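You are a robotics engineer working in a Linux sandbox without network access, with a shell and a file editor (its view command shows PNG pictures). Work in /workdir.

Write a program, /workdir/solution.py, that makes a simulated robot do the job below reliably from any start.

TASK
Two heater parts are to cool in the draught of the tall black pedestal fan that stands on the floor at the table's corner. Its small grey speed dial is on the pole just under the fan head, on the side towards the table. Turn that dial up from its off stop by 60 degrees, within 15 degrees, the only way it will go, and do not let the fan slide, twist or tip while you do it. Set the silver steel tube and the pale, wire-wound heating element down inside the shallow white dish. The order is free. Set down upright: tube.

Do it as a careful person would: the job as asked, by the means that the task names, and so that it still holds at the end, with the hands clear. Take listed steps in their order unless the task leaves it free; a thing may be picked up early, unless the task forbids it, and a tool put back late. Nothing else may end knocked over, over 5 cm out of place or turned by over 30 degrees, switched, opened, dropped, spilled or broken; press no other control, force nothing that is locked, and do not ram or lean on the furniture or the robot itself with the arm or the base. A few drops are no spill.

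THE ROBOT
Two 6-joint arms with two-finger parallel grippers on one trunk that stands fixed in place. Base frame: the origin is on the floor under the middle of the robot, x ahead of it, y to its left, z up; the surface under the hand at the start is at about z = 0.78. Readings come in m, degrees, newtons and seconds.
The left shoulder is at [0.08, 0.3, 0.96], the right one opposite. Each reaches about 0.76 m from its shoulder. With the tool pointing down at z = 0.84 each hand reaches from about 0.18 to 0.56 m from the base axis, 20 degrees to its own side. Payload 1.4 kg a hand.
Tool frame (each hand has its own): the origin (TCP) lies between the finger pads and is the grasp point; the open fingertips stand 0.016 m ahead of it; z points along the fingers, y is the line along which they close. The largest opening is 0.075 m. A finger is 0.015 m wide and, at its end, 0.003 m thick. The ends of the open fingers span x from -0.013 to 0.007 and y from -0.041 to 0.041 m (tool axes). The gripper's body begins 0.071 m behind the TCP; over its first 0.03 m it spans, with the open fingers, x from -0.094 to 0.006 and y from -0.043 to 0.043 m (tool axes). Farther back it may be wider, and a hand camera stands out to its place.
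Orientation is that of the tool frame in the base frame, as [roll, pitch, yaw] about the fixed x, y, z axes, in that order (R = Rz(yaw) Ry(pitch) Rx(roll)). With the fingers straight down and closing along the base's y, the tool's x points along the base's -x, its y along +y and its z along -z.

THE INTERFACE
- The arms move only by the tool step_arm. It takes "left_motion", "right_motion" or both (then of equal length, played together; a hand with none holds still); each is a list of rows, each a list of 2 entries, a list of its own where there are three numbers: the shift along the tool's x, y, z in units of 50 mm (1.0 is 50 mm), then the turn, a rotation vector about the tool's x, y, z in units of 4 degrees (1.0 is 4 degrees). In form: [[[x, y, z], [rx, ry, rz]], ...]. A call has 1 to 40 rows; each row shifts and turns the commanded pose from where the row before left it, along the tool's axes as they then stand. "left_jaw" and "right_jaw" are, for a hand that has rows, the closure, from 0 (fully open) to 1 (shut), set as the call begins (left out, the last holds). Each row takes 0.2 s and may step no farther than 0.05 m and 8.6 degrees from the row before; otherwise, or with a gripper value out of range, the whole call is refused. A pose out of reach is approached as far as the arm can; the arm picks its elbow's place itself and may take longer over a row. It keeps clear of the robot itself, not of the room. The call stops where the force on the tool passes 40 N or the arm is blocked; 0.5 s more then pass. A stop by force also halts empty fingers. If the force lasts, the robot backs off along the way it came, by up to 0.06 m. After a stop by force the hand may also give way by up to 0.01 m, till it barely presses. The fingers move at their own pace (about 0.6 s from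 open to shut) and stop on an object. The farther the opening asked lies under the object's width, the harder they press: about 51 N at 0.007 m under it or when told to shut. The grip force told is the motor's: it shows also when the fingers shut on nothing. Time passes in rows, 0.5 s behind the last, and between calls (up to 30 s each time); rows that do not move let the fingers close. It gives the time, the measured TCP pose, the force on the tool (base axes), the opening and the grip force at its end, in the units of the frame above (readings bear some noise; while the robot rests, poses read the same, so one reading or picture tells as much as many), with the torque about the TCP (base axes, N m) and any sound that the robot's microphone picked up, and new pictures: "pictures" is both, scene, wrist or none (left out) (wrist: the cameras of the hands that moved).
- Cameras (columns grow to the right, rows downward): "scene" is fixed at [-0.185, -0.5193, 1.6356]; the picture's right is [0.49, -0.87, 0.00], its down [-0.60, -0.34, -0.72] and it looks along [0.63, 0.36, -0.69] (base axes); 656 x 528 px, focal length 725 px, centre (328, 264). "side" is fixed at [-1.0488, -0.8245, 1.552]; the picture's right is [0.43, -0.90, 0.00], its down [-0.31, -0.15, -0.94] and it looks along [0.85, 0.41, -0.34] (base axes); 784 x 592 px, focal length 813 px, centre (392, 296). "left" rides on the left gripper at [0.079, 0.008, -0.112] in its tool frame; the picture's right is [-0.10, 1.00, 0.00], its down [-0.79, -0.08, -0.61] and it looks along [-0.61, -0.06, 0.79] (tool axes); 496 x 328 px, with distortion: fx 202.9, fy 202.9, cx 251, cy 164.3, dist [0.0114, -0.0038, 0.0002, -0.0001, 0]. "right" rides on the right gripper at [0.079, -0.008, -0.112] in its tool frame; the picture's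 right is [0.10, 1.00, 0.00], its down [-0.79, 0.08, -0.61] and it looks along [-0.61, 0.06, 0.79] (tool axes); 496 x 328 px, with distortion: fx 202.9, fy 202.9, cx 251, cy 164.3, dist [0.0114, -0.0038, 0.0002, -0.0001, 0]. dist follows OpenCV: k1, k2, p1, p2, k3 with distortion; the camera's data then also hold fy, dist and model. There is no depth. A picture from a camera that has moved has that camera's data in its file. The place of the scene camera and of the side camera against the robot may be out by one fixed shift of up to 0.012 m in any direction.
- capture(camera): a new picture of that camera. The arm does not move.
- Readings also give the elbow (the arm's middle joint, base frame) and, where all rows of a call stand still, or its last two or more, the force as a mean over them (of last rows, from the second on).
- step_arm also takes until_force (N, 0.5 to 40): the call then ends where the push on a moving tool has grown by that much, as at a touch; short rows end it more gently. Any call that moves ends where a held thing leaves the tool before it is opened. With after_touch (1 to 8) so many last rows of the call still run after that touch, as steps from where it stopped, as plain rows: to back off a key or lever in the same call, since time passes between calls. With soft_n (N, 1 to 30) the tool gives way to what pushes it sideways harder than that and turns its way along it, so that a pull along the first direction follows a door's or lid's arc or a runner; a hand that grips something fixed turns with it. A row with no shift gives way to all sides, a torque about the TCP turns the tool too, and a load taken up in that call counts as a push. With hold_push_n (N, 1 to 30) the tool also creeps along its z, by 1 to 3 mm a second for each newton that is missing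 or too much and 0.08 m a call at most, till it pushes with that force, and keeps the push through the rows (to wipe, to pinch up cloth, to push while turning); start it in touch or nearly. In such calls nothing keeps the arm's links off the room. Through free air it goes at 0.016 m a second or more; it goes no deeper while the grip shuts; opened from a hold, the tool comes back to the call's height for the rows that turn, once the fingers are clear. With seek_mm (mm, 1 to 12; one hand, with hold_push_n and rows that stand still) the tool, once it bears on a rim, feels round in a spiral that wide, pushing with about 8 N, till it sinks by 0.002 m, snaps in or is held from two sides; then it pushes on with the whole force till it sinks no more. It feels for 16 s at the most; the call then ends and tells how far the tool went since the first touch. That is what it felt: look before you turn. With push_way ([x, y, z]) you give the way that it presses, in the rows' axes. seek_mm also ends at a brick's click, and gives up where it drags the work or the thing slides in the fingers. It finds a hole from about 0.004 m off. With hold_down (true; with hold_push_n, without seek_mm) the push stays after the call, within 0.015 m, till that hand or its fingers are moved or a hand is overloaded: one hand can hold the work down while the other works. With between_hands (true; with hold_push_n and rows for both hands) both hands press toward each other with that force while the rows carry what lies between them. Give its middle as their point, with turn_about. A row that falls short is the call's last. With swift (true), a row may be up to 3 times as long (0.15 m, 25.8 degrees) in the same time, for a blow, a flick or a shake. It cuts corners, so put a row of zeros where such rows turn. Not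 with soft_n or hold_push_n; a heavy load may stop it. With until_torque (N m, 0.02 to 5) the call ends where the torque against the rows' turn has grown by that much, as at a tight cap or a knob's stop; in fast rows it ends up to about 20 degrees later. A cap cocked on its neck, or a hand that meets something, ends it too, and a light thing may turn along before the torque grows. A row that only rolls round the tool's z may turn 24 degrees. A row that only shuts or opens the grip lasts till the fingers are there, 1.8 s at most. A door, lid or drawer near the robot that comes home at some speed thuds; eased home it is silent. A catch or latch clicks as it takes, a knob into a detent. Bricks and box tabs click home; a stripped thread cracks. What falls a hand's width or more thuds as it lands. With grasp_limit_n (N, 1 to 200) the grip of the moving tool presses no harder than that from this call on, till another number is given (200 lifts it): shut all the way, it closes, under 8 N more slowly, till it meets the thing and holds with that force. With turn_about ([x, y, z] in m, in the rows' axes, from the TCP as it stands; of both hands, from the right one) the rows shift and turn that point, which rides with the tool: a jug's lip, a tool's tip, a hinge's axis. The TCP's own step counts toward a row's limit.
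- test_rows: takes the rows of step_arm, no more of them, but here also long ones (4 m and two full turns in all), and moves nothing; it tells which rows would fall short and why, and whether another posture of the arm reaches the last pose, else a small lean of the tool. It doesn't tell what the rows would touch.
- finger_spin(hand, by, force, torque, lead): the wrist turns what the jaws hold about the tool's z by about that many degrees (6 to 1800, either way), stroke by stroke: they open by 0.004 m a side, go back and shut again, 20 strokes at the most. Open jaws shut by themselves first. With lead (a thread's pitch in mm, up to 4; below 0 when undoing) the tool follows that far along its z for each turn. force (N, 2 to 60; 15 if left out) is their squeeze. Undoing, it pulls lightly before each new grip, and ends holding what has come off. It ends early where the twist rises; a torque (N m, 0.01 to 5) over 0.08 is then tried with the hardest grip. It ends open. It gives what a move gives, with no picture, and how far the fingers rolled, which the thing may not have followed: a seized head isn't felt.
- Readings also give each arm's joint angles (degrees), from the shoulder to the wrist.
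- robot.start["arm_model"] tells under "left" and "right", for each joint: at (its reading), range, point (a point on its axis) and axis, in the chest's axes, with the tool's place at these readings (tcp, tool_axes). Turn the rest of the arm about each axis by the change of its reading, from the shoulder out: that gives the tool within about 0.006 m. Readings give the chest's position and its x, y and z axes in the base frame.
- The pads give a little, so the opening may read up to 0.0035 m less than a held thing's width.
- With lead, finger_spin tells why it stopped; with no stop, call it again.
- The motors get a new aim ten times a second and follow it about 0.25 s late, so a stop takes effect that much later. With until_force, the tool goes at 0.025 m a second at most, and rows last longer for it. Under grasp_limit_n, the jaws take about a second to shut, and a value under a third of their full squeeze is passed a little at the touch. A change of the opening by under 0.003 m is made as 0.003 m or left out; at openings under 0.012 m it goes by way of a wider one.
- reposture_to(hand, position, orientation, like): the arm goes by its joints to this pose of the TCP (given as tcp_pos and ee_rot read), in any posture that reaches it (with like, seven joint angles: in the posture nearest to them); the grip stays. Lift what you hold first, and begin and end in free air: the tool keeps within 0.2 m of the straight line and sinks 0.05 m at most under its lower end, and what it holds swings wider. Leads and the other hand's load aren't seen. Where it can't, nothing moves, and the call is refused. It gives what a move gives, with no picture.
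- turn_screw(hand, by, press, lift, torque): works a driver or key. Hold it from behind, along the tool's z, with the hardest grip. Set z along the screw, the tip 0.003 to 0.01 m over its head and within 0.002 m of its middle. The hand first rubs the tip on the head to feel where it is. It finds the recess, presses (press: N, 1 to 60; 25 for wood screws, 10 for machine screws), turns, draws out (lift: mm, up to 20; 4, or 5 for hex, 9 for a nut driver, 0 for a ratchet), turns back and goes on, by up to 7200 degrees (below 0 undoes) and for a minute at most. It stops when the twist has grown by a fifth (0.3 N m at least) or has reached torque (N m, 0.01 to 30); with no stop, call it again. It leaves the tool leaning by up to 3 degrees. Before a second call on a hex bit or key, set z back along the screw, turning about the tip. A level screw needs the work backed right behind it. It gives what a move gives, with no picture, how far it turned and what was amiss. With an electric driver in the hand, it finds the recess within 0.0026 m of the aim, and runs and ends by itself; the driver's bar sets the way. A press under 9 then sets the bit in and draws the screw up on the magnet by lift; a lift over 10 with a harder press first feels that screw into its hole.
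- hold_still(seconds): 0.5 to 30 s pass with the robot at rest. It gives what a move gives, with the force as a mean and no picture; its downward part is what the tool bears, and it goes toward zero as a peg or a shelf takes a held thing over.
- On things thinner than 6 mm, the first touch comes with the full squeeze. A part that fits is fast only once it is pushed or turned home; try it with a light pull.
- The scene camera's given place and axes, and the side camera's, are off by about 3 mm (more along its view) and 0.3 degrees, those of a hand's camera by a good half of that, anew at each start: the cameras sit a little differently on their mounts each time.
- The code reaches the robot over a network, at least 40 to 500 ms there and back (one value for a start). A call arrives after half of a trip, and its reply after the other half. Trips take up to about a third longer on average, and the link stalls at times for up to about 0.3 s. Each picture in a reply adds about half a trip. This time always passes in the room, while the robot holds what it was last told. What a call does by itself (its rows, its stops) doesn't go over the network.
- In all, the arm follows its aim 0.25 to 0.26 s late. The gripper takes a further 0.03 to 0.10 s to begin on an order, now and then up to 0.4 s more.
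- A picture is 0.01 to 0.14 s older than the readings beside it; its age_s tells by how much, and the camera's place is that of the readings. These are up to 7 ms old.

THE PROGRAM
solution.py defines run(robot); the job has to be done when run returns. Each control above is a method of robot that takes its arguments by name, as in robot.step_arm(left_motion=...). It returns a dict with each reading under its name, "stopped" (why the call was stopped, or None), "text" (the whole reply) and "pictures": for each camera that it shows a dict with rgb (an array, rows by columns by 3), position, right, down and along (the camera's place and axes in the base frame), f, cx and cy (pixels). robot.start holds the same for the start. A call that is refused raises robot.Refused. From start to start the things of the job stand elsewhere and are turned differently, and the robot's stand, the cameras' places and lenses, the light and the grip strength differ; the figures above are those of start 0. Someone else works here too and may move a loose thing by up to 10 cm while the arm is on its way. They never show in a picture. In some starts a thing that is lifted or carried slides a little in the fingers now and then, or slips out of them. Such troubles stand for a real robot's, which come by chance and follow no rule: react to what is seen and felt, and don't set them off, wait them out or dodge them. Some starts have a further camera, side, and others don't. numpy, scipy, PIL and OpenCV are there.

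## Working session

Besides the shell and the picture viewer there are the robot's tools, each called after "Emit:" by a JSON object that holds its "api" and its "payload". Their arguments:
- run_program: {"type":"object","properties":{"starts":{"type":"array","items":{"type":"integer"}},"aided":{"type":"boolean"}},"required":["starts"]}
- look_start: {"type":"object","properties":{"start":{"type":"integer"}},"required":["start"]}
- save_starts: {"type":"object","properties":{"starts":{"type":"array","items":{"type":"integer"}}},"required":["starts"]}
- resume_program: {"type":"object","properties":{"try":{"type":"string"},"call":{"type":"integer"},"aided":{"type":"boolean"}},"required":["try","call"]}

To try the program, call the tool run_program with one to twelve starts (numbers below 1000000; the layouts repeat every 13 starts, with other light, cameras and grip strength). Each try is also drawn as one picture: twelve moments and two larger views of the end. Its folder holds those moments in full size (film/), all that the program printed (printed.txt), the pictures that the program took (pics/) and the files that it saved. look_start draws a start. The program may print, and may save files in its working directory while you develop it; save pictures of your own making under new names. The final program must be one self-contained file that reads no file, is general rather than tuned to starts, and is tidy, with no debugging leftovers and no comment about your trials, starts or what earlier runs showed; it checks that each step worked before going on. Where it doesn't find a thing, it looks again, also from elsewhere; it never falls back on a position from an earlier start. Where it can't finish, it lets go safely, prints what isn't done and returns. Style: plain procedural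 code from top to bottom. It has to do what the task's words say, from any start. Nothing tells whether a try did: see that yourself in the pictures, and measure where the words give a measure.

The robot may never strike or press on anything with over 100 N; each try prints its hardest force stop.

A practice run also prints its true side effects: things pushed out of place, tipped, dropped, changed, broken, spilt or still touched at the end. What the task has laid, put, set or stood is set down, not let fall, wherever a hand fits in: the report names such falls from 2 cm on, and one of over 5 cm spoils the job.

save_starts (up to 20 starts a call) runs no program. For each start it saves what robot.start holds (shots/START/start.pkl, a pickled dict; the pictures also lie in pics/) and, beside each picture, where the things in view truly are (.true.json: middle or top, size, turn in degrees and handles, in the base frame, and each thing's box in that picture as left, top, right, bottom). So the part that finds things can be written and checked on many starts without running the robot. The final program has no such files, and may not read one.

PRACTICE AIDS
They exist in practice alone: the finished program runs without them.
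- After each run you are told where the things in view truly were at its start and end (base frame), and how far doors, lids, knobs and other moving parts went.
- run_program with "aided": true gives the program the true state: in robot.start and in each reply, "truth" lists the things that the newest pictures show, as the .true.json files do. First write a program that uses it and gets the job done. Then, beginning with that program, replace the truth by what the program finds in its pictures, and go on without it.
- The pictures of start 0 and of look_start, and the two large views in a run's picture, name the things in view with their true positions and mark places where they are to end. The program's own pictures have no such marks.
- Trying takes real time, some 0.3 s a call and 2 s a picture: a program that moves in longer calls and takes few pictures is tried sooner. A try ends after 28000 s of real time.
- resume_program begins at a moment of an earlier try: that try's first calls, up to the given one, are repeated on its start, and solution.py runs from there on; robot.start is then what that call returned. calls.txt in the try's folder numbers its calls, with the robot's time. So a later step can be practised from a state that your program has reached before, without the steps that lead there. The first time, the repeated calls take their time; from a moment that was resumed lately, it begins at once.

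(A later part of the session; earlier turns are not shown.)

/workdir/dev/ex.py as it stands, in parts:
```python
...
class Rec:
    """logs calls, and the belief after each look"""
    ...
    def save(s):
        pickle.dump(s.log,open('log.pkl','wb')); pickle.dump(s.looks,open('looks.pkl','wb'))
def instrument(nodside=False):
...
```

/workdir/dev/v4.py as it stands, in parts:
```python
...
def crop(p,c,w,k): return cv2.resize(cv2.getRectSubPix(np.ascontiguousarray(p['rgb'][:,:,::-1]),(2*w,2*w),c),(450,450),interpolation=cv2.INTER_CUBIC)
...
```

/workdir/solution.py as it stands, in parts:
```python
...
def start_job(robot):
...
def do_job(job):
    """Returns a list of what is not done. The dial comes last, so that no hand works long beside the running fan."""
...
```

View /workdir/runs/051_start113/film.png

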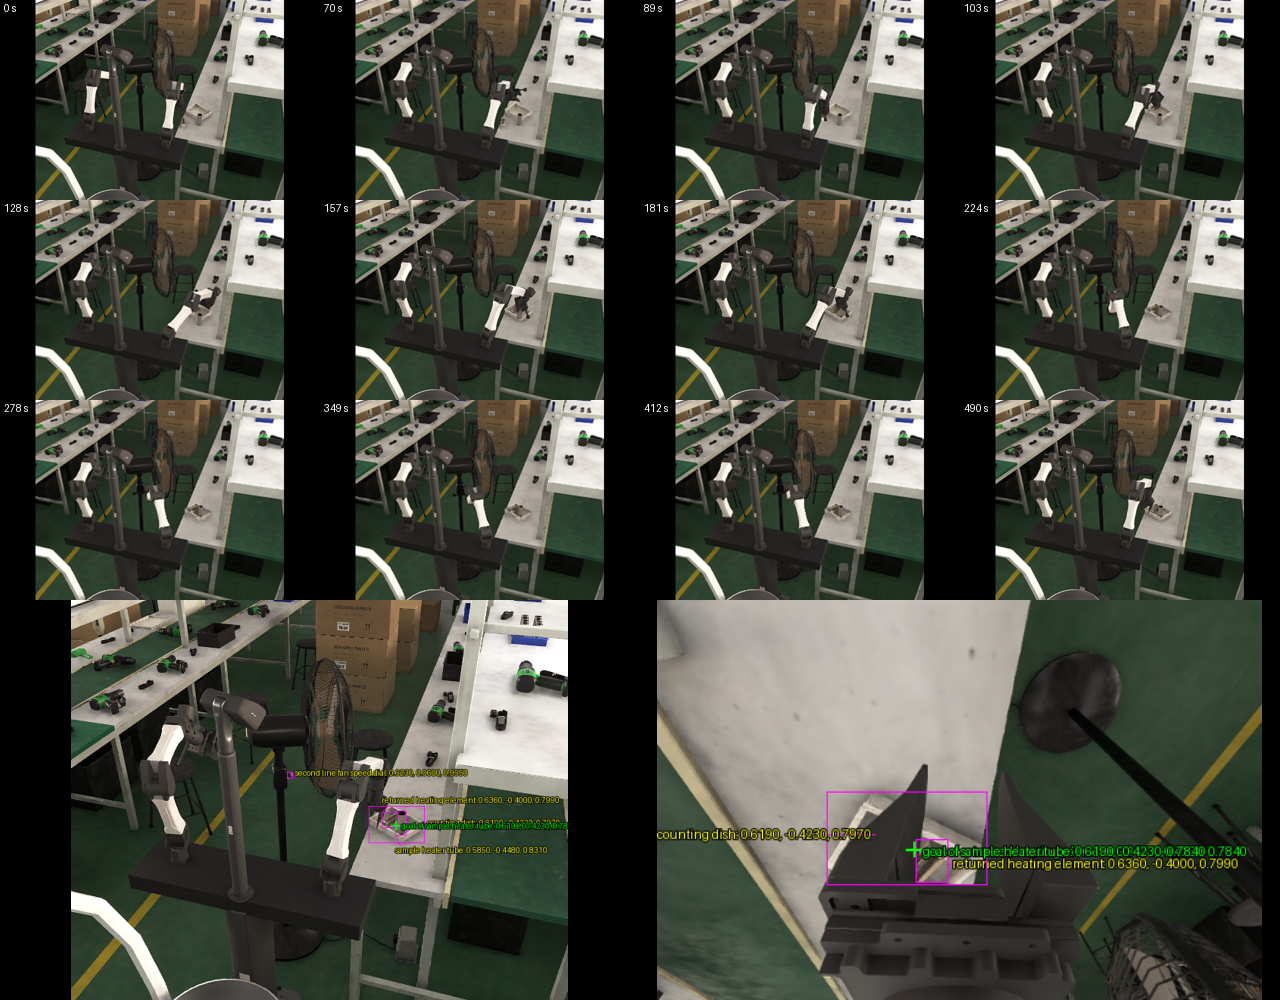

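```bash
cd /workdir; cmp solution.py final_046.py && echo same; wc -l solution.py; cat src/p4*.py
```

```text
same
1731 solution.py
# ---------------------------------------------------------------- the dial
# The cage leaves no room in front of the dial, so the hand takes it by the rim from the side and swings round its axis.

DIAL_TURN, DETENT_PITCH, DIAL_STROKE, DIAL_OPENING, DIAL_GRIP_FORCE = 60, 60, 22, 0.044, 50


def dial_grip(job, side, swing, back=0.0):
    """The tool at the dial's rim, swung the way that turns it up; side 1 is the side of the OFF mark."""
    level = frame(turn(Z, -17 * side) @ np.array([-X, side * Z, side * Y]).T, [DIAL_OUT + 0.002, -side * (back + 0.001), 0])
    return place(job, "fan") @ frame(turn(X, -np.asarray(swing)), DIAL_Z * Z) @ level


def best_stroke(job, hand, side):
    """The room that a hand has at this side of the dial in the stroke that has the most, and that stroke's middle angle."""
    swings = np.arange(-25, 26, 2.5)
    poses = np.array([dial_grip(job, side, swings, back) for back in (0, 0.04, 0.08)])
    free, q = leeway(job, hand, poses, DIAL_OPENING)
    worth = (free + 0.0002 * np.minimum(joint_margin(q), 20)).min(0) - 0.003 * np.abs(q[0, :, 4]) / 45
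    return max((worth[i - 4:i + 5].min(), swings[i]) for i in range(4, len(swings) - 4))


def watch_fan(job, hand, afresh=False):
    """Look at the fan with a hand's camera; afresh, this picture may overrule the earlier ones as to the fan's place.
    Returns the picture, or None if the fan was not recognised in it."""
    views = photograph(job, hand)
    belief, score, tally = align(job["belief"], views, ["fan"], job["known"])
    if afresh:
        others = [name for name in job["known"] if name != "fan"]
        fit = fit_guesses(job["belief"], views, "fan", others, fan_turned(belief[0]))[0]
        debug("afresh", round(score), round(fit[1]), fit[0][0][SLOT["fan"]], belief[0][SLOT["fan"]])
        if fit[1] > score + 5 and not near(place_of(fit[0][0], "fan"), place_of(belief[0], "fan"), 0.01, 2):
            belief, _, tally = fit
    found, visible = tally["fan"]
    debug("fan", tally["fan"].round(), belief[0][SLOT["fan"]], belief[0][SLOT[hand]][:12].round(1))
    if found < max(12, 0.4 * visible):
        return None
    job["belief"] = belief
    return views[0]


def view_dial(job, hand, side, room):
    """Bring the camera to where it sees the face of the dial. Returns its picture, or None."""
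    fan, knob = place(job, "fan"), np.array([DIAL_OUT, 0, DIAL_Z])
    offsets = job["rng"].uniform([0.02, 0.05, -0.12], [0.13, 0.24, 0.14], (12000, 3)) * [1, -side, 1]
    merits = np.log(offsets[:, 0] / (offsets ** 2).sum(1)) + 3 * offsets[:, 2]
    posture = solve_joints(hand, dial_grip(job, side, 0, 0.05))
    arrived = go_to_view(job, hand, carry(fan, knob[None]), carry(fan, knob + offsets), merits, room, posture, 13)
    return watch_fan(job, hand, True) if arrived else None


def pointer_angle(job, view):
    """The angle from OFF at which a bright line best matches the dial's face, and how well it does (up to 1; 0 if a
    finger is in the way). Smooth shading is taken out of both, as the face is glossy."""
    eye, face = eyes_of(job["belief"][0], view, "fan"), DIAL_OUT + DIAL_HALF + 0.0011
    disc = project(view, eye, facing(lathe(*[(r, face) for r in np.linspace(0.002, 0.0075, 12)]), DIAL_Z))
    angles, line = np.arange(-15, 196), beads([face, -0.002, 0], [face, -0.0105, 0], 12)
    lines = project(view, eye, carry(frame(turn(X, -angles), DIAL_Z * Z), line))
    patterns = np.exp(-((disc - lines[:, :, None]) ** 2).sum(-1) / 2).sum(1)
    u, v = (disc - disc.mean(0)).T
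    shading = np.linalg.qr(np.transpose([u ** i * v ** j for i in range(5) for j in range(5 - i)]))[0]
    seen, patterns = (unit(a - a @ shading @ shading.T) for a in (sample(view["image"], disc).mean(-1), patterns))
    return angles[np.argmax(patterns @ seen)], (patterns @ seen).max() * sample(view["free"], disc).min()


def read_dial(job, hand, side):
    """The dial's angle as its pointer shows it, or None."""
    for _ in range(6):
        view = view_dial(job, hand, side, 0.015)
        if view is not None:
            angle, sureness = pointer_angle(job, view)
            debug("pointer", angle, sureness)
            if sureness > 0.55:
                return angle
    return None


def stroke_dial(job, hand, side, degrees):
    """Turn the dial by this much in short strokes, but no farther than to a click. Returns by about how much it did."""
    count = int(np.ceil(abs(degrees) / DIAL_STROKE))
    swings = best_stroke(job, hand, side)[1] + np.linspace(-0.5, 0.5, 9) * degrees / count
    if not travel(job, hand, dial_grip(job, side, swings[0], 0.08), 0.01):
        return 0
    for back in (0.035, 0):
        if watch_fan(job, hand) is None or glide(job, hand, dial_grip(job, side, swings[0], back), 0.04):
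            glide(job, hand, dial_grip(job, side, swings[0], 0.08))
            return 0
    watch_fan(job, hand)
    made, grips, reached = 0, dial_grip(job, side, swings), 0
    for _ in range(count):
        if reached > 0 and follow(job, hand, grips[:reached][::-1], 0.04):
            break
        settle(job, hand, grips[0])
        set_jaws(job, hand, 0, 6, grasp_limit_n=DIAL_GRIP_FORCE)
        debug("shut", job=job, hand=hand, goal=grips[0])
        missed = abs(opening_of(job, hand) - 2 * DIAL_RADIUS) > 0.005
        stopped = missed or follow(job, hand, grips[1:], 0.03, until_click=True)
        reached = np.argmin(apart(grips, tool_pose(job, hand))[1])
        made += swings[reached] - swings[0]
        debug("swung", made, job=job, hand=hand, goal=grips[reached])
        set_jaws(job, hand, DIAL_OPENING)
        debug("let", job=job, hand=hand, goal=grips[reached])
        if stopped or job["clicked"]:
            break
    glide(job, hand, dial_grip(job, side, swings[reached], 0.08), 0.05)
    return made


def set_dial(job, hand, side):
    """Each round aims a little beyond the setting, to be sure of its detent. After a click, the pointer only has to
    tell which detent the dial is in. Returns what is amiss, or None."""
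    angle = 0
    for _ in range(6):
        job["clicked"] = False
        made = stroke_dial(job, hand, side, DIAL_TURN - angle + 5 * np.sign(DIAL_TURN - angle))
        seen = read_dial(job, hand, side)
        if seen is None and not job["clicked"]:
            return "the dial's pointer could not be read"
        angle = angle + made if seen is None else seen
        if job["clicked"]:
            angle = DETENT_PITCH * round(angle / DETENT_PITCH)
        if abs(angle - DIAL_TURN) < 7:
            return None
    return f"the dial stands at about {angle:.0f} degrees"


def turn_dial(job):
    """Use the hand that has the most room at the dial, or else the other. Returns what is amiss, or None."""
    options = [(best_stroke(job, hand, side)[0], hand, side) for hand in HANDS for side in (1, -1)]
    for room, hand, side in sorted(options, reverse=True):
        if room < -0.01:
            break
        set_jaws(job, hand, DIAL_OPENING, 1)
        if any(view_dial(job, hand, side, 0.035) for _ in range(4)):
            amiss = set_dial(job, hand, side)
            withdraw(job, hand)
            return amiss
        withdraw(job, hand)
    return "no hand got to the dial"
```

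```bash
cd /workdir; ls runs/051_start113; cat runs/051_start113/printed.txt; cat dev/sheet.py; ls dev
```

```text
calls.txt
film
film.png
pics
printed.txt
solution.py
Done: both parts are in the dish and the dial is turned up.
import sys
from PIL import Image, ImageDraw
out=sys.argv[1]; items=[]
for a in sys.argv[2:]:
    run,ids=a.split(':'); items+=[(run,int(k)) for k in ids.split(',')]
W,H=310,205; n=5
im=Image.new('RGB',(W*n,H*((len(items)+n-1)//n)))
for i,(run,k) in enumerate(items):
    p=Image.open(f'/workdir/runs/{run}/pics/{k:03d}_right.png').convert('RGB').resize((W,H)); ImageDraw.Draw(p).text((4,4),run[9:]+'/'+str(k),fill=(255,255,0),font_size=20)
    im.paste(p,((i%n)*W,(i//n)*H))
im.save('/workdir/v/'+out)
__pycache__
a1.py
a10.py
a11.py
a2.py
a3.py
a4.py
a5.py
a6.py
a7.py
a8.py
a9.py
build.py
bundle.pkl
bundle.py
bundle2.pkl
bundle3.pkl
bundle3.py
bundle4.pkl
bundle4.py
c1.py
c2.py
c3.py
c4.py
c5.py
c5a.txt
c5b.txt
c6.py
c7.py
c7a.txt
c7b.txt
c8.py
core.py
d1.py
d10.py
d11.py
d12.py
d13.py
d2.py
d3.py
d4.py
d5.py
d6.py
d7.py
d8.py
d9.py
dialplan.py
e1.py
e2.py
e3.py
e4.py
e5.py
e6.py
e7.py
e8.py
ed.py
edit.py
el1.py
el2.pkl
el2.py
el3.py
err_002_start0.pkl
err_004_start0.pkl
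errstudy.py
ex.py
f1.py
f2.py
fc.py
fe1.py
final.py
fs.py
ft.py
fv.py
g1.py
g2.py
g3.py
g5.py
g6.py
g7.py
harness.py
k1.py
l1.py
l2.py
l3.py
l4.py
l5.py
lag.py
lc.py
ld.py
ld2.py
le.py
lib.py
lk.py
lr.py
lr2.py
ls1.py
ls2.py
lt.py
lv.py
lv2.py
ly1.py
ly2.py
ly3.py
ly4.py
lying.pkl
m1.py
m2.py
m2a.txt
m2b.txt
m3.py
m4.py
m5.py
m5a.txt
m5b.txt
m6.py
m7.py
main.py
mv.py
pp.py
pt1.py
pt2.py
pt3.py
pt4.py
ptr.pkl
ptr2.pkl
pv.py
run10.sh
s1.py
s2.py
scan.py
sheet.py
show.py
shut.py
solution_dial.py
solution_drop.py
solution_lying.py
solution_res46.py
solution_res83.py
solution_topple.py
solution_wrap.py
st1.py
t1.py
t10.py
t11.py
t12.py
t2.py
t3.py
t4.py
t5.py
t6.py
t7.py
t8.py
t9.py
tr.py
tv.py
v1.py
v2.py
v3.py
v4.py
vis.py
w1.py
w2.py
w3.py
w4.py
z1.py
z2.py
z3.py
```

```bash
cd /workdir; cut -c1-170 runs/051_start113/calls.txt | sed -n 60,175p; ls runs/051_start113/pics | grep png | tr '\n' ' '; python dev/sheet.py s113.png 051_start113:75,117,158,161,163,204,207
```

```text
60 223.8 s step_arm
61 224.9 s step_arm
62 227.9 s step_arm
63 229.1 s step_arm
64 231.9 s step_arm
65 233.0 s step_arm
66 236.0 s step_arm
67 237.3 s step_arm
68 238.7 s step_arm
69 240.1 s step_arm
70 241.3 s step_arm
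71 242.6 s step_arm
72 244.0 s step_arm
73 245.1 s step_arm
74 246.8 s step_arm
75 249.9 s step_arm
76 251.6 s step_arm
77 254.1 s step_arm
78 255.4 s step_arm
79 256.7 s step_arm
80 257.9 s step_arm
81 259.3 s step_arm
82 260.6 s step_arm
83 262.0 s step_arm
84 263.3 s step_arm
85 265.1 s step_arm
86 268.3 s step_arm
87 271.1 s step_arm
88 272.4 s step_arm
89 273.7 s step_arm
90 275.0 s step_arm
91 276.3 s step_arm
92 277.6 s step_arm
93 279.4 s step_arm
94 282.4 s step_arm
95 289.1 s step_arm
96 290.2 s step_arm
97 298.1 s step_arm
98 299.1 s step_arm
99 302.1 s step_arm
100 303.2 s step_arm
101 306.0 s step_arm
102 307.2 s step_arm
103 310.4 s step_arm
104 311.8 s step_arm
105 313.1 s step_arm
106 314.4 s step_arm
107 315.8 s step_arm
108 317.1 s step_arm
109 318.5 s step_arm
110 319.6 s step_arm
111 321.5 s step_arm
112 324.4 s step_arm
113 327.1 s step_arm
114 328.4 s step_arm
115 329.7 s step_arm
116 331.1 s step_arm
117 332.4 s step_arm
118 333.8 s step_arm
119 335.1 s step_arm
120 336.3 s step_arm
121 338.0 s step_arm
122 341.1 s step_arm
123 342.6 s step_arm
124 345.3 s step_arm
125 346.7 s step_arm
126 347.9 s step_arm
127 349.2 s step_arm
128 350.5 s step_arm
129 351.8 s step_arm
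130 353.5 s step_arm
131 356.4 s step_arm
132 363.8 s step_arm
133 364.9 s step_arm
134 371.1 s step_arm
135 372.2 s step_arm
136 376.6 s step_arm
137 377.7 s step_arm
138 385.6 s step_arm
139 386.8 s step_arm
140 389.8 s step_arm
141 391.0 s step_arm
142 393.8 s step_arm
143 394.8 s step_arm
144 397.8 s step_arm
145 399.1 s step_arm
146 400.4 s step_arm
147 401.8 s step_arm
148 403.1 s step_arm
149 404.4 s step_arm
150 405.8 s step_arm
151 406.9 s step_arm
152 408.6 s step_arm
153 411.8 s step_arm
154 413.3 s step_arm
155 416.0 s step_arm
156 417.4 s step_arm
157 418.8 s step_arm
158 420.2 s step_arm
159 421.5 s step_arm
160 422.9 s step_arm
161 424.2 s step_arm
162 425.4 s step_arm
163 427.1 s step_arm
164 430.2 s step_arm
165 431.8 s step_arm
166 434.5 s step_arm
167 435.8 s step_arm
168 437.1 s step_arm
169 438.5 s step_arm
170 439.9 s step_arm
171 441.2 s step_arm
172 442.7 s step_arm
173 445.6 s step_arm
174 452.3 s step_arm
175 453.5 s step_arm
000_left.png 000_right.png 000_scene.png 000_side.png 003_left.png 007_right.png 007_scene.png 011_right.png 014_right.png 020_right.png 020_scene.png 023_right.png 023_scene.png 034_right.png 034_scene.png 041_right.png 041_scene.png 045_right.png 047_right.png 052_right.png 052_scene.png 054_right.png 054_scene.png 064_right.png 064_scene.png 070_right.png 070_scene.png 075_right.png 078_right.png 080_right.png 082_right.png 117_right.png 120_right.png 122_right.png 124_right.png 158_right.png 161_right.png 163_right.png 165_right.png 167_right.png 170_right.png 204_right.png 207_right.png 212_right.png 212_scene.png 
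```

View /workdir/v/s113.png

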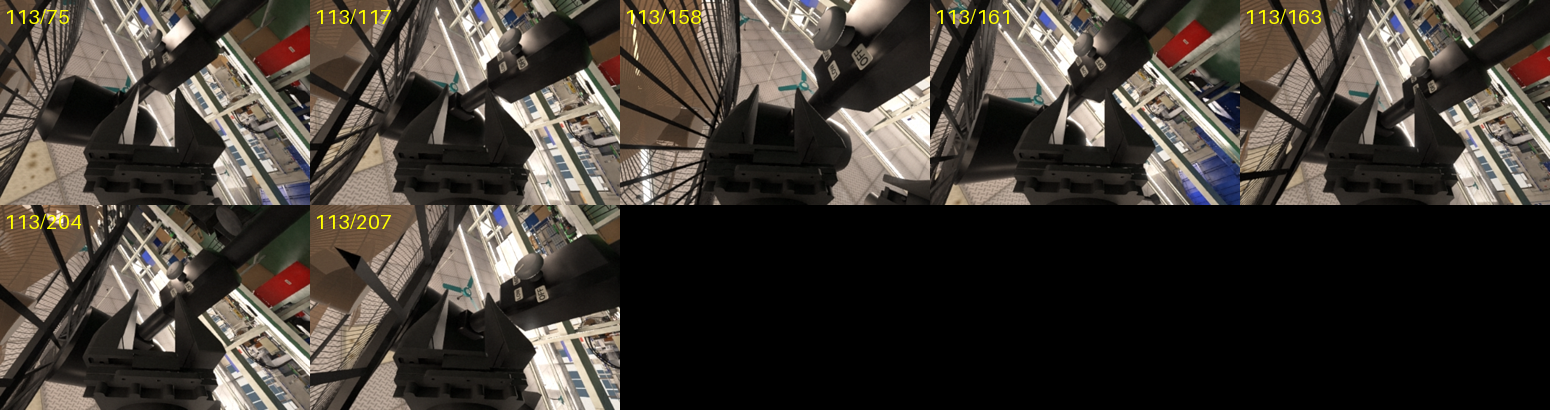

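```bash
cd /workdir; cat > dev/zz.py <<'E'
from PIL import Image, ImageDraw
items=[(75,(155,42)),(117,(510-310,40)),(158,(828-620,30)),(161,(1083-930,48)),(163,(1421-1240,70)),(204,(175,270-205)),(207,(528-310,266-205))]
im=Image.new('RGB',(4*380,760))
for i,(k,(u,v)) in enumerate(items):
    p=Image.open(f'/workdir/runs/051_start113/pics/{k:03d}_right.png').convert('RGB')
    u*=1.6;v*=1.6
    c=p.crop((int(u-45),int(v-40),int(u+45),int(v+50))).resize((380,380),Image.BICUBIC)
    ImageDraw.Draw(c).text((4,4),str(k),fill=(255,255,0),font_size=20)
    im.paste(c,((i%4)*380,(i//4)*380))
im.save('/workdir/v/s113z.png')
E
python dev/zz.py; cat dev/solution_wrap.py; cat dev/pt4.py | head -60
```

```text
import sys; sys.path.insert(0,'/workdir/dev')
from ex import *
def run(robot):
    robot=Rec(robot); instrument(); job=start_job(robot)
    try: print(do_job(job))
    except Exception: traceback.print_exc(file=sys.stdout)
    finally: robot.save()
from tv import *
D=pickle.load(open('ptr2.pkl','rb'))
def curve(state,view,deg,sh,rmax):
    eye, face = eyes_of(state, view, "fan"), DIAL_OUT + DIAL_HALF + 0.0011
    disc = project(view, eye, facing(lathe(*[(r, face) for r in np.arange(0.002, rmax, 0.0005)]), DIAL_Z))
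    if sample(view['free'],disc).min()<.99: return None
    angles, line = np.arange(-15, 196), beads([face, -0.002, 0], [face, -0.0105, 0], 12)
    u, v = (disc - disc.mean(0)).T
    shading = np.linalg.qr(np.array([u**i*v**j for i in range(deg+1) for j in range(deg+1-i)]).T)[0]
    f=lambda a: unit(a - a @ shading @ shading.T)
    seen=f(sample(view["image"], disc).mean(-1)); best=np.full(len(angles),-1.)
    for dy,dz in zip(*combos([-sh,0,sh],[-sh,0,sh])):
        lines = project(view, eye, carry(frame(turn(X, -angles), DIAL_Z * Z+[0,dy,dz]), line))
        patterns = np.exp(-((disc - lines[:, :, None]) ** 2).sum(-1) / 2).sum(1)
        best=np.maximum(best,f(patterns)@seen)
    return angles,best
for deg,sh,rm in ((2,0,.0101),(2,0,.0086),(3,0,.0086),(4,0,.0086),(4,0.0005,.0086),(4,0,.0076)):
    o=[]
    for d in D:
        c=curve(d['state'],d['view'],deg,sh,rm)
        if c is None: continue
        a,b=c; i=b.argmax(); far=b[np.abs(a-60)>25].max(); o.append('%d:%d/%.2f/%.2f'%(d['s'],a[i],b[i],far))
    print(deg,sh,rm,' '.join(o))
```

View /workdir/v/s113z.png

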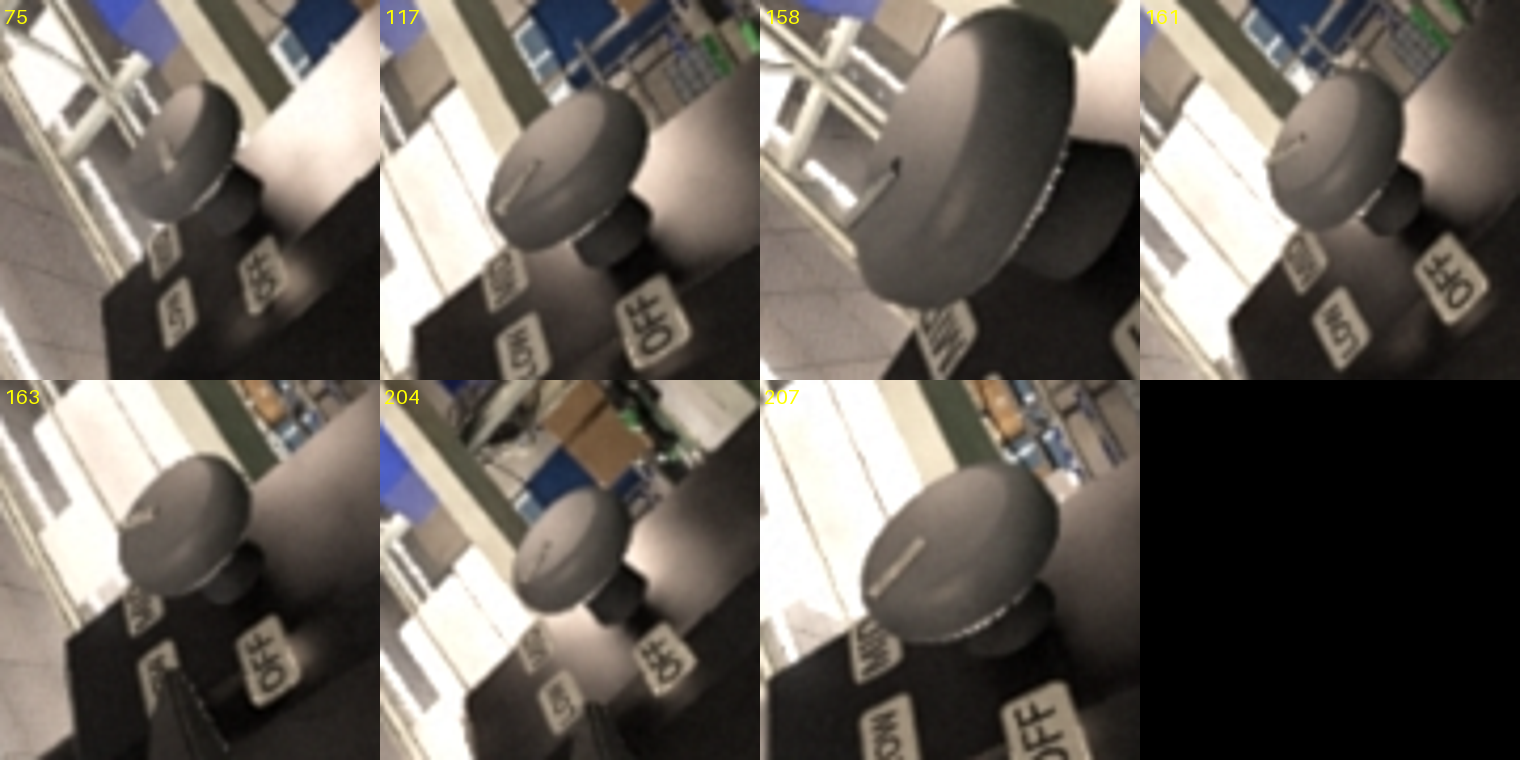

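```bash
cd /workdir; cat dev/ex.py | head -70; cat dev/solution_dial.py; cat src/p9*.py; cat dev/build.py; cat dev/final.py; cat dev/tv.py | head -40
```

```text
import sys; sys.path.insert(0,'/workdir/dev')
from tv import *
import traceback
class Rec:
    """logs calls, and the belief after each look"""
    def __init__(s,robot):
        s.r=robot; s.start=robot.start; s.Refused=robot.Refused; s.log=[('start',{},robot.start)]; s.looks=[]
    def __getattr__(s,n):
        f=getattr(s.r,n)
        def g(**k):
            r=f(**k); s.log.append((n,k,r)); return r
        return g
    def save(s):
        pickle.dump(s.log,open('log.pkl','wb')); pickle.dump(s.looks,open('looks.pkl','wb'))
def instrument(nodside=False):
    study0=main.study
    def study(job,views,wanted=()):
        R=job['robot']; before={k:v for k,v in job.items() if k not in('robot','reply')}; before=pickle.loads(pickle.dumps(before))
        out=study0(job,views,wanted); st=job['belief'][0]
        R.looks.append(dict(call=len(R.log)-1,before=before,state=st,known=list(job['known']),held=job['held'],wanted=list(wanted),seen=out))
        T=truth(job['reply'].get('truth',[])); s=''
        for k in THINGS:
            if k in T and k in job['known']:
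                c=carry(place(job,k),np.array([[0,0,{'tube':.0475,'element':.0155,'dish':.017}[k]]]))[0]
                s+=' %s %s'%(k[:2],((c-T[k]['centre'])*1000).round().astype(int).tolist())
        debug('LOOK',len(R.looks)-1,'call',len(R.log)-1,'t',job['reply']['t'],'seen',[n[:2] for n in out],s)
        return out
    main.study=study
def resume_job(robot,run,look):
    """robot: Rec. job as it was after the given look of an earlier try (resume at that look's call)"""
    L=pickle.load(open(f'/workdir/runs/{run}/log.pkl','rb')); k=pickle.load(open(f'/workdir/runs/{run}/looks.pkl','rb'))[look]
    now=robot.start; robot.start=L[0][2]; job=start_job(robot); job.update(k['before']); job['reply']=now
    robot.log=[L[0],('resume',{},now)]
    return job,k
def inject_drop(job,share_tube=0.7):
    """rehearsal only: open the jaws once in the middle of a carry"""
    rng=np.random.default_rng(int(job['reply']['pictures']['right']['rgb'].sum())%100000)
    todo={'name':'tube' if rng.random()<share_tube else 'element','f':rng.uniform(.15,1.1)}
    follow0=main.follow
    def follow(job,hand,poses,speed=0.1,**o):
        if job['held']==todo['name'] and job['held'] and len(poses)>=30:
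            todo['name']=None; i=int(min(todo['f'],1)*len(poses)); debug('INJECT',job['held'],todo['f'])
            follow0(job,hand,poses[:max(i-3,1)],speed)
            follow0(job,hand,poses[max(i-3,1):i+4],speed,opening=0.058); set_jaws(job,hand,0,4); return 'dropped'
        return follow0(job,hand,poses,speed,**o)
    main.follow=follow
import sys,os; sys.path.insert(0,'/workdir/dev')
from ex import *
def run(robot):
    robot=Rec(robot); instrument(); job=start_job(robot); n=int(os.getcwd().split('start')[-1]); mode=0 if n in (58,60) else n%4
    try:
        find_room(job); hand=nearest_hand(carry(place(job,"bench"),np.array([[0.3,-0.18,0]]))[0])
        look_down_at(job,hand,carry(place(job,"bench"),np.array([[0.2,-0.15,0]]))[0],THINGS); find_things(job,hand)
        if mode==1: job['belief'][0][SLOT['fan'][2]]+=5*(-1)**(n//4)
        s0,r0=main.stroke_dial,main.read_dial; c={'s':0,'r':0}
        def stroke(job,hand,side,middle,deg):
            c['s']+=1; m=s0(job,hand,side,middle,deg-17*(mode>=2 and c['s']==1)); print('round',round(deg,1),'made',round(m,1),'click',job['clicked']); return m
        def read(job,hand,side):
            a=r0(job,hand,side); T=job['reply'].get('truth',[]); print('pointer',a,'true',[t['now'] for t in T if 'dial' in t['name']])
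            return a-18*(mode==3) if a is not None else a
        main.stroke_dial,main.read_dial=stroke,read
        h=choose_dial_grip(job)[1]; print('mode',mode,h,'amiss',turn_dial(job),'fan',job['belief'][0][SLOT['fan']][:3]); withdraw(job,h)
    except Exception: traceback.print_exc(file=sys.stdout)
    finally: robot.save()
def debug(*a, job=None, hand=None, goal=None):
    if job is not None:
        r = job["reply"]
        a += ("t", r["t"], r["stopped"], "F", r[hand + "_contact_force"], "w", r[hand + "_width"], r[hand + "_finger_force"], r.get("heard", ""))
        if goal is not None:
            now = tool_pose(job, hand)
            a += ("off", ((now[:3, 3] - goal[:3, 3]) * 1000).round(1), round(float(apart(goal, now)[1]), 1))
    print(*a, file=open("debug.txt", "a"))
import glob
s='\n\n'.join(open(f).read().strip('\n')+'\n' for f in sorted(glob.glob('/workdir/src/p*.py')))
open('/workdir/dev/main.py','w').write(s)
import re,glob
s='\n\n'.join(open(f).read().strip('\n')+'\n' for f in sorted(glob.glob('/workdir/src/p[0-8]*.py')))
s=''.join(l for l in s.splitlines(True) if not re.match(r'\s*debug\(',l))
assert 'debug' not in s
open('/workdir/solution.py','w').write(s); compile(s,'s','exec'); print(s.count('\n'),'lines')
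import main
from main import *
from lib import truth, load, grid, gam, room2base
import pickle, time, sys
np.set_printoptions(precision=3,suppress=True,linewidth=220)
def truth_places(T):
    R,t=room2base(T); n=R@np.array([0.5,-0.8660254,0]); pole=np.array(T['dial']['centre'])-0.0455*n; c=R@[0.25,-0.2597,0]+t
    P={'fan':np.r_[pole[:2],np.degrees(np.arctan2(n[1],n[0]))],'bench':np.r_[c[:2],np.degrees(np.arctan2(R[1,0],R[0,0]))]}
    for k in THINGS:
        if k in T: P[k]=np.r_[T[k]['centre'][:2],T[k]['yaw']]
    P={k:np.r_[v,0 if k=='fan' else TABLE_Z,0,0] for k,v in P.items()}
    return P
def err(name,a,b):
    per={'dish':180,'element':180,'tube':1e-9}.get(name,360)
    return np.r_[(a[:2]-b[:2])*1000,(a[2]-b[2]+per/2)%per-per/2]
def overlay(view,state,names,k=1,known=None):
    im=cv2.resize(gam(np.clip(np.exp(view['image'])-10,0,255)[:,:,::-1],0.7),None,fx=k,fy=k,interpolation=cv2.INTER_CUBIC)
    im[cv2.resize(view['free'],None,fx=k,fy=k)<0.5]//=2
    for n in names:
        e=visible_edges(state,view,n,known or names)
        if not len(e): continue
        p,nn,o,w=find_edges(view,eyes_of(state,view,n),e,2)
        for a,ww in zip(p,w*np.exp(-(o/1.5)**2)): cv2.circle(im,((a+0.5)*k-0.5).round().astype(int).tolist(),1,(0,255,0) if ww>0.4 else (0,0,255),-1 if k>1 else 1)
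    return im
```

```bash
cd /workdir; cat src/p6*.py
```

```text
# ---------------------------------------------------------------- taking a part and setting it down


def holding(job, hand):
    """Whether the part is still between the fingers. One that has slipped out must be searched for."""
    name = job["held"]
    if name is not None and opening_of(job, hand) < PART_WIDTH[name] - 0.008:
        debug("dropped", job=job, hand=hand)
        below = np.r_[tool_pose(job, hand)[:2, 3], 0, TABLE_Z, 0, 0]
        job["held"], job["belief"] = None, assume(job["belief"], SLOT[name], below, FRESH[name])
        job["fallen"].add(name)
        forget(job, name)
    return job["held"] is not None


def squared(name, grip):
    """The grip as it is once the jaws have centred the part and lined it up with themselves."""
    closing = unit(grip[:3, 1] * ([1, 1, 0] if name == "tube" else Y))
    return frame(rotmat(np.cross(grip[:3, 1], closing)) @ grip[:3, :3], grip[:3, 3] - closing * (closing @ grip[:3, 3]))


def take(job, hand, name, aim, choice):
    """Grip a part and lift it. Returns whether it hangs in the fingers. A toppled tube shows too poorly from close by
    to be searched for afresh."""
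    grip, opening = open_grip(name, aim, place(job, name), choice)
    planned, wanted = place(job, name) @ grip, [] if toppled(name, place(job, name)) else [name]
    set_jaws(job, hand, opening)
    if not travel(job, hand, backed(planned, 0.07)):
        return False
    for back in (0.035, 0):
        seen = name in look(job, hand, wanted) or not wanted
        goal = place(job, name) @ grip
        debug("take", back, seen, job=job, hand=hand, goal=goal)
        if not seen or not near(goal, planned, 0.02, 10) or settle(job, hand, backed(goal, back), 0.003) > 0.007:
            break
    else:
        set_jaws(job, hand, 0, 7, grasp_limit_n=GRIP_FORCE)
        debug("shut", job=job, hand=hand, goal=goal)
        if -0.006 < opening_of(job, hand) - PART_WIDTH[name] < (0.03 if aim == "nearer" else 0.0047):
            job["held"], job["grip"] = name, squared(name, inverse(place(job, name)) @ tool_pose(job, hand))
            job["set down"].discard(name)
            glide(job, hand, shift(HOVER * Z) @ goal, 0.05)
            debug("lifted", job=job, hand=hand, goal=goal)
            return holding(job, hand)
        set_jaws(job, hand, opening)
    glide(job, hand, backed(planned, 0.07), 0.05)
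    forget(job, name)
    return False


def ferry(job, hand, goal):
    """Carry the held part on a level way well within the bench, so that it cannot fall far; failing that, on any way."""
    now, steps = tool_pose(job, hand), np.linspace(0, 1, 25)
    level = link_frames(hand, np.linspace(*solve_joints(hand, np.array([now, goal])), len(steps)))[3] @ inverse(job["grip"])
    level[:, :3, 3] = np.linspace(level[0, :3, 3], level[-1, :3, 3], len(steps))
    bends = np.stack(combos(*[np.linspace(-0.15, 0.15, 11)] * 2, [0.012, 0.035, 0.06]), -1)
    ways = shift(np.sin(np.pi * steps)[:, None] * bends[:, None]) @ level
    free = leeway(job, hand, ways @ job["grip"], opening_of(job, hand))[0]
    x, y, _ = np.moveaxis(carry(inverse(place(job, "bench")), ways[..., :3, 3]), -1, 0)
    crowding, near_edge = np.maximum(1 - free / 0.035, 0), np.maximum(0.1 - np.minimum(x, -y), 0)
    costs = (crowding ** 2 + 5 * near_edge).mean(1) + np.abs(bends) @ [0.3, 0.3, 5]
    costs[free.min(1) < min(0.015, free[0, 0] - 0.002, free[0, -1] - 0.002)] = np.inf
    debug("ferry", bends[np.argmin(costs)], costs.min().round(2), free[np.argmin(costs)].min().round(3))
    if costs.min() < np.inf and free[0, -1] > 0:
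        follow(job, hand, ways[np.argmin(costs)] @ job["grip"])
    else:
        travel(job, hand, goal, 0.008, 0.1)


def lower_to_touch(job, hand, goal):
    """Lower the held part in short steps until it bears on something; then ease off. Returns whether it does. It touches
    early if it has slid in the fingers, but friction can hold the arm up for a step too, so that must be felt twice."""
    height, lag = (tool_pose(job, hand) - goal)[2, 3], 0
    for _ in range(16):
        before, aim, held_up = height, min(height - 0.009, 0.045), lag > 0
        stopped = glide(job, hand, shift(aim * Z) @ goal, 0.03)
        height = (tool_pose(job, hand) - goal)[2, 3]
        debug("down", round(aim * 1000), job=job, hand=hand, goal=goal)
        lag = lag + height - aim if height - aim > 0.004 else 0
        if stopped or not holding(job, hand) or height < -0.02:
            break
        if lag > 0.005 and (height < 0.005 or (held_up and abs(height - before) < 0.004)):
            send(job, hand, shift((lag - 0.003) * Z) @ job["command"][hand][None])
            return True
    return False


def let_go(job, hand, spot):
    name, values = job["held"], np.r_[values_of(tool_pose(job, hand) @ inverse(job["grip"]))[:3], values_of(spot)[3:]]
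    job["held"], job["belief"] = None, assume(job["belief"], SLOT[name], values, FRESH[name])
    job["set down"].add(name)
    if spot[2, 2] > 0.99:
        job["fallen"].discard(name)
    set_jaws(job, hand, opening_of(job, hand) + LEAVE_ROOM - 0.002, 4)
    debug("open", job=job, hand=hand)
    glide(job, hand, backed(tool_pose(job, hand), 0.06), 0.04)
    if name == "element" and name in job["fallen"]:
        forget(job, name)


def put(job, hand, steps, choices):
    """Carry the held part to its spot, watching the dish, and set it down; failing that, where it was taken."""
    origin, touching = place(job, steps[0][0]), False
    for attempt in range(14):
        dish = place(job, "dish")
        look(job, hand, ["dish"], "both")
        if job["held"] is None:
            return
        moved = "dish" not in job["known"] or not near(dish, place(job, "dish"), 0.012, 6)
        if touching and (attempt > 9 or not moved):
            break
        if touching:
            glide(job, hand, shift(HOVER * Z) @ tool_pose(job, hand), 0.05)
        if moved and attempt < 9:
            look_down_at(job, hand, place(job, "dish")[:3, 3], THINGS)
            find_things(job, hand)
        if not holding(job, hand):
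            return
        spot = origin
        if "dish" in job["known"] and attempt < 9:
            if attempt == 0 or strains(job, hand, steps, choices[None]).max() > 0.95:
                _, tightest, choices = choose(job, hand, steps, choices, 15)
                if tightest > 1.1:
                    _, tightest, choices = choose(job, hand, steps)
                debug("spot", tightest, choices.round(2).tolist())
            if strains(job, hand, steps, choices[None]).max() < 1.2:
                spot = spot_of(job, *steps[0], choices[0])
        goal = spot @ job["grip"]
        debug("put", attempt, job=job, hand=hand, goal=goal)
        touching = near(shift(HOVER * Z) @ goal, tool_pose(job, hand), 0.025, 15) and lower_to_touch(job, hand, goal)
        if not touching and holding(job, hand):
            low = (goal - tool_pose(job, hand))[2, 3] + HOVER
            if low > 0.02:
                glide(job, hand, shift(low * Z) @ tool_pose(job, hand), 0.05)
            ferry(job, hand, shift(HOVER * Z) @ goal)
    else:
        lower_to_touch(job, hand, shift((origin @ job["grip"] - tool_pose(job, hand))[2, 3] * Z) @ tool_pose(job, hand))
    if holding(job, hand):
        let_go(job, hand, spot)


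def in_dish(job, name):
    if name not in job["known"] or "dish" not in job["known"]:
        return False
    pose = inverse(place(job, "dish")) @ place(job, name)
    return wall_gap(pose, name) > -0.004 and pose[2, 2] > 0.98 and pose[2, 3] < DISH_FLOOR + 0.005


def move_parts(job, hand):
    """Set both parts down in the dish, and see them there."""
    doubts = 0
    for attempt in range(14):
        find_things(job, hand)
        if "dish" not in job["known"]:
            return
        look_down_at(job, hand, place(job, "dish")[:3, 3], THINGS)
        if "tube" in job["known"] and toppled("tube", place(job, "tube")) and not missing(job):
            examine_tube(job, hand)
        rolled = "element" in job["fallen"] & set(job["known"]) and not missing(job) and examine_element(job, hand)
        if missing(job):
            continue
        parts = [name for name in PARTS if name in job["known"] and not (in_dish(job, name) and name in job["set down"])]
        if not parts or doubts > 1:
            return
        plan = (rolled and attempt < 9 and plan_roll(job, hand)) or plan_steps(job, hand, parts)
        if plan is None:
            doubts += 1
            for name in parts:
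                forget(job, name)
        elif take(job, hand, *plan[0][0], plan[1][0]):
            put(job, hand, *plan)


# ---------------------------------------------------------------- the job


def do_job(job):
    """Returns a list of what is not done. The dial comes last, so that no hand works long beside the running fan."""
    if not find_room(job):
        return ["the bench and the fan were not found, so nothing was touched"]
    hand = nearest_hand(carry(place(job, "bench"), np.array([[0.3, -0.18, 0]]))[0])
    move_parts(job, hand)
    amiss = turn_dial(job)
    move_parts(job, hand)
    withdraw(job, hand)
    return [amiss] * bool(amiss) + [f"the {name} is not set down in the dish" for name in PARTS if not in_dish(job, name)]


def run(robot):
    amiss = do_job(start_job(robot))
    print("Not done: " + "; ".join(amiss) if amiss else "Done: both parts are in the dish and the dial is turned up.")
```

```bash
cd /workdir/dev; python build.py; cat > solution_wrap2.py <<'E'
import sys; sys.path.insert(0,'/workdir/dev')
from ex import *
def run(robot):
    robot=Rec(robot); instrument(); job=start_job(robot); P=[]; p0=main.pointer_angle
    def pointer(job,view):
        out=p0(job,view); P.append(dict(state=job['belief'][0].copy(),view=view,out=out,call=len(robot.log)-1)); return out
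    main.pointer_angle=pointer
    try: print(do_job(job))
    except Exception: traceback.print_exc(file=sys.stdout)
    finally: robot.save(); pickle.dump(P,open('pointer.pkl','wb'))
E
cp solution_wrap2.py ../solution.py; grep -h -B2 "^pointer" ../runs/04[0-5]*/debug.txt ../runs/03*/debug.txt 2>/dev/null | grep -E "pointer" | awk '{printf "%s/%.2f ", $2,$3}'; echo; for d in ../runs/0[34]*/debug.txt; do grep -E "^(swung|pointer)" $d | awk '{if($1=="swung")m=$2; else printf "made %.0f -> %s/%.2f; ", m,$2,$3}' ; done; echo
```

```text
56/0.69 56/0.83 50/0.93 61/0.86 44/0.90 56/0.95 57/0.79 38/0.81 54/0.85 50/0.74 57/0.76 63/0.97 49/0.93 61/0.91 41/0.93 56/0.95 59/0.92 5/0.44 59/0.74 59/0.82 
made 60 -> 56/0.83; made 48 -> 50/0.93; made 13 -> 61/0.86; made 48 -> 44/0.90; made 10 -> 56/0.95; made 60 -> 57/0.79; made 48 -> 38/0.81; made 12 -> 54/0.85; made 48 -> 50/0.74; made 12 -> 57/0.76; made 60 -> 63/0.97; made 48 -> 49/0.93; made 10 -> 61/0.91; made 48 -> 41/0.93; made 13 -> 56/0.95; made 60 -> 59/0.92; made 60 -> 5/0.44; made 60 -> 59/0.74; made 60 -> 59/0.82; made 60 -> 56/0.69; 
```

Emit:
{"api": "run_program", "payload": {"starts": [113]}}

```text
start 113: the program ran to its end; ended at 346 s after 115 calls; force stops 0; side effects: none; picture: runs/052_start113/film.png
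truly, at the start (base frame, m): second line fan speed dial middle [0.623, 0.06, 0.955], turned to 0.0 degrees (shut 0.0, open 180.0); returned heating element middle [0.436, -0.337, 0.795], turned 13.0 degrees; counting dish top [0.619, -0.423, 0.784], turned -120.0 degrees; sample heater tube middle [0.472, -0.46, 0.827], turned 127.0 degrees; counting dish middle [0.619, -0.423, 0.797], turned -120.0 degrees
truly, at the end (base frame, m): second line fan speed dial middle [0.623, 0.06, 0.955], turned to 59.9 degrees (shut 0.0, open 180.0); returned heating element middle [0.628, -0.443, 0.799], turned 37.0 degrees; counting dish top [0.619, -0.423, 0.784], turned -120.0 degrees; sample heater tube middle [0.622, -0.363, 0.831], turned 170.0 degrees; counting dish middle [0.619, -0.423, 0.797], turned -120.0 degrees
truly, parts that move: second line fan speed dial turns from 0 (shut) to 180 (open) degrees: 0 at the start, 0 to 59.9 on the way, 59.9 at the end; second line fan rotor turns from 0 (shut) to 360 (open) degrees: -0 at the start, -0 to 210266 on the way, 210266 at the end; second line fan head turns from -12 (shut) to 16 (open) degrees: 0.1 at the start, 0.1 to 0.8 on the way, 0.8 at the end
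[]
```

```bash
cd /workdir; cp final_046.py solution.py; ls runs | tail -4; ls runs/052_start113 runs/052_start113/pics | tr '\n' ' '; grep -E "^(swung|pointer|afresh|fan)" runs/052_start113/debug.txt | cut -c1-220
```

```text
051_start114
051_start115
051_start116
052_start113
runs/052_start113: calls.txt debug.txt film film.png log.pkl looks.pkl pics pointer.pkl printed.txt solution.py  runs/052_start113/pics: 000_left.json 000_left.png 000_right.json 000_right.png 000_scene.json 000_scene.png 000_side.json 000_side.png 003_left.json 003_left.png 007_right.json 007_right.png 007_scene.json 007_scene.png 011_right.json 011_right.png 018_right.json 018_right.png 018_scene.json 018_scene.png 021_right.json 021_right.png 021_scene.json 021_scene.png 025_right.json 025_right.png 028_right.json 028_right.png 034_right.json 034_right.png 034_scene.json 034_scene.png 036_right.json 036_right.png 036_scene.json 036_scene.png 047_right.json 047_right.png 047_scene.json 047_scene.png 053_right.json 053_right.png 053_scene.json 053_scene.png 057_right.json 057_right.png 059_right.json 059_right.png 064_right.json 064_right.png 064_scene.json 064_scene.png 066_right.json 066_right.png 066_scene.json 066_scene.png 076_right.json 076_right.png 076_scene.json 076_scene.png 082_right.json 082_right.png 082_scene.json 082_scene.png 087_right.json 087_right.png 090_right.json 090_right.png 092_right.json 092_right.png 094_right.json 094_right.png 134_right.json 134_right.png 139_right.json 139_right.png 139_scene.json 139_scene.png afresh 76 81 [  0.604   0.101 -59.913  -0.      0.042   0.015] [  0.601   0.1   -59.989  -0.      0.036   0.021]
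fan [130. 169.] [  0.601   0.1   -59.989  -0.      0.036   0.021] [ 0.3 -0.3  0.2  0.4  0.5 -2.4  0.   0.1  0.4 -0.1 -0.  -0.3]
fan [54. 86.] [  0.601   0.1   -59.986  -0.      0.04    0.02 ] [ 0.3 -0.2  0.3  0.2  0.5 -2.4 -0.   0.1  0.3  0.1 -0.  -0.3]
fan [59. 87.] [  0.601   0.1   -59.987  -0.      0.041   0.021] [ 0.3 -0.2  0.3  0.2  0.5 -2.4  0.1  0.1  0.3  0.  -0.1 -0.2]
fan [47. 79.] [  0.601   0.1   -59.983  -0.      0.041   0.023] [ 0.3 -0.1  0.3  0.2  0.5 -2.4  0.2  0.1  0.2  0.3 -0.  -0.2]
swung 21.666666666666668 t 271.1 None F [0.6, 0.9, -3.2] w 0.0274 46.1  off [-0.4 -0.5  0.5] 0.3
swung 43.333333333333336 t 292.2 None F [1.2, 1.8, 0.1] w 0.027 47.1  off [1.4 0.6 0.4] 1.1
swung 59.583333333333336 t 309.5 None F [3.8, 2.8, -6.2] w 0.0272 46.0 click off [ 0.6 -1.2  1. ] 0.9
afresh 59 60 [  0.6     0.102 -59.655  -0.      0.044   0.015] [  0.601   0.1   -59.98   -0.      0.041   0.02 ]
fan [105. 147.] [  0.601   0.1   -59.98   -0.      0.041   0.02 ] [ 0.3 -0.1  0.3  0.2  0.5 -2.5 -0.1  0.2  0.2  0.1  0.1 -0.2]
pointer 47 0.7013870620124292
```

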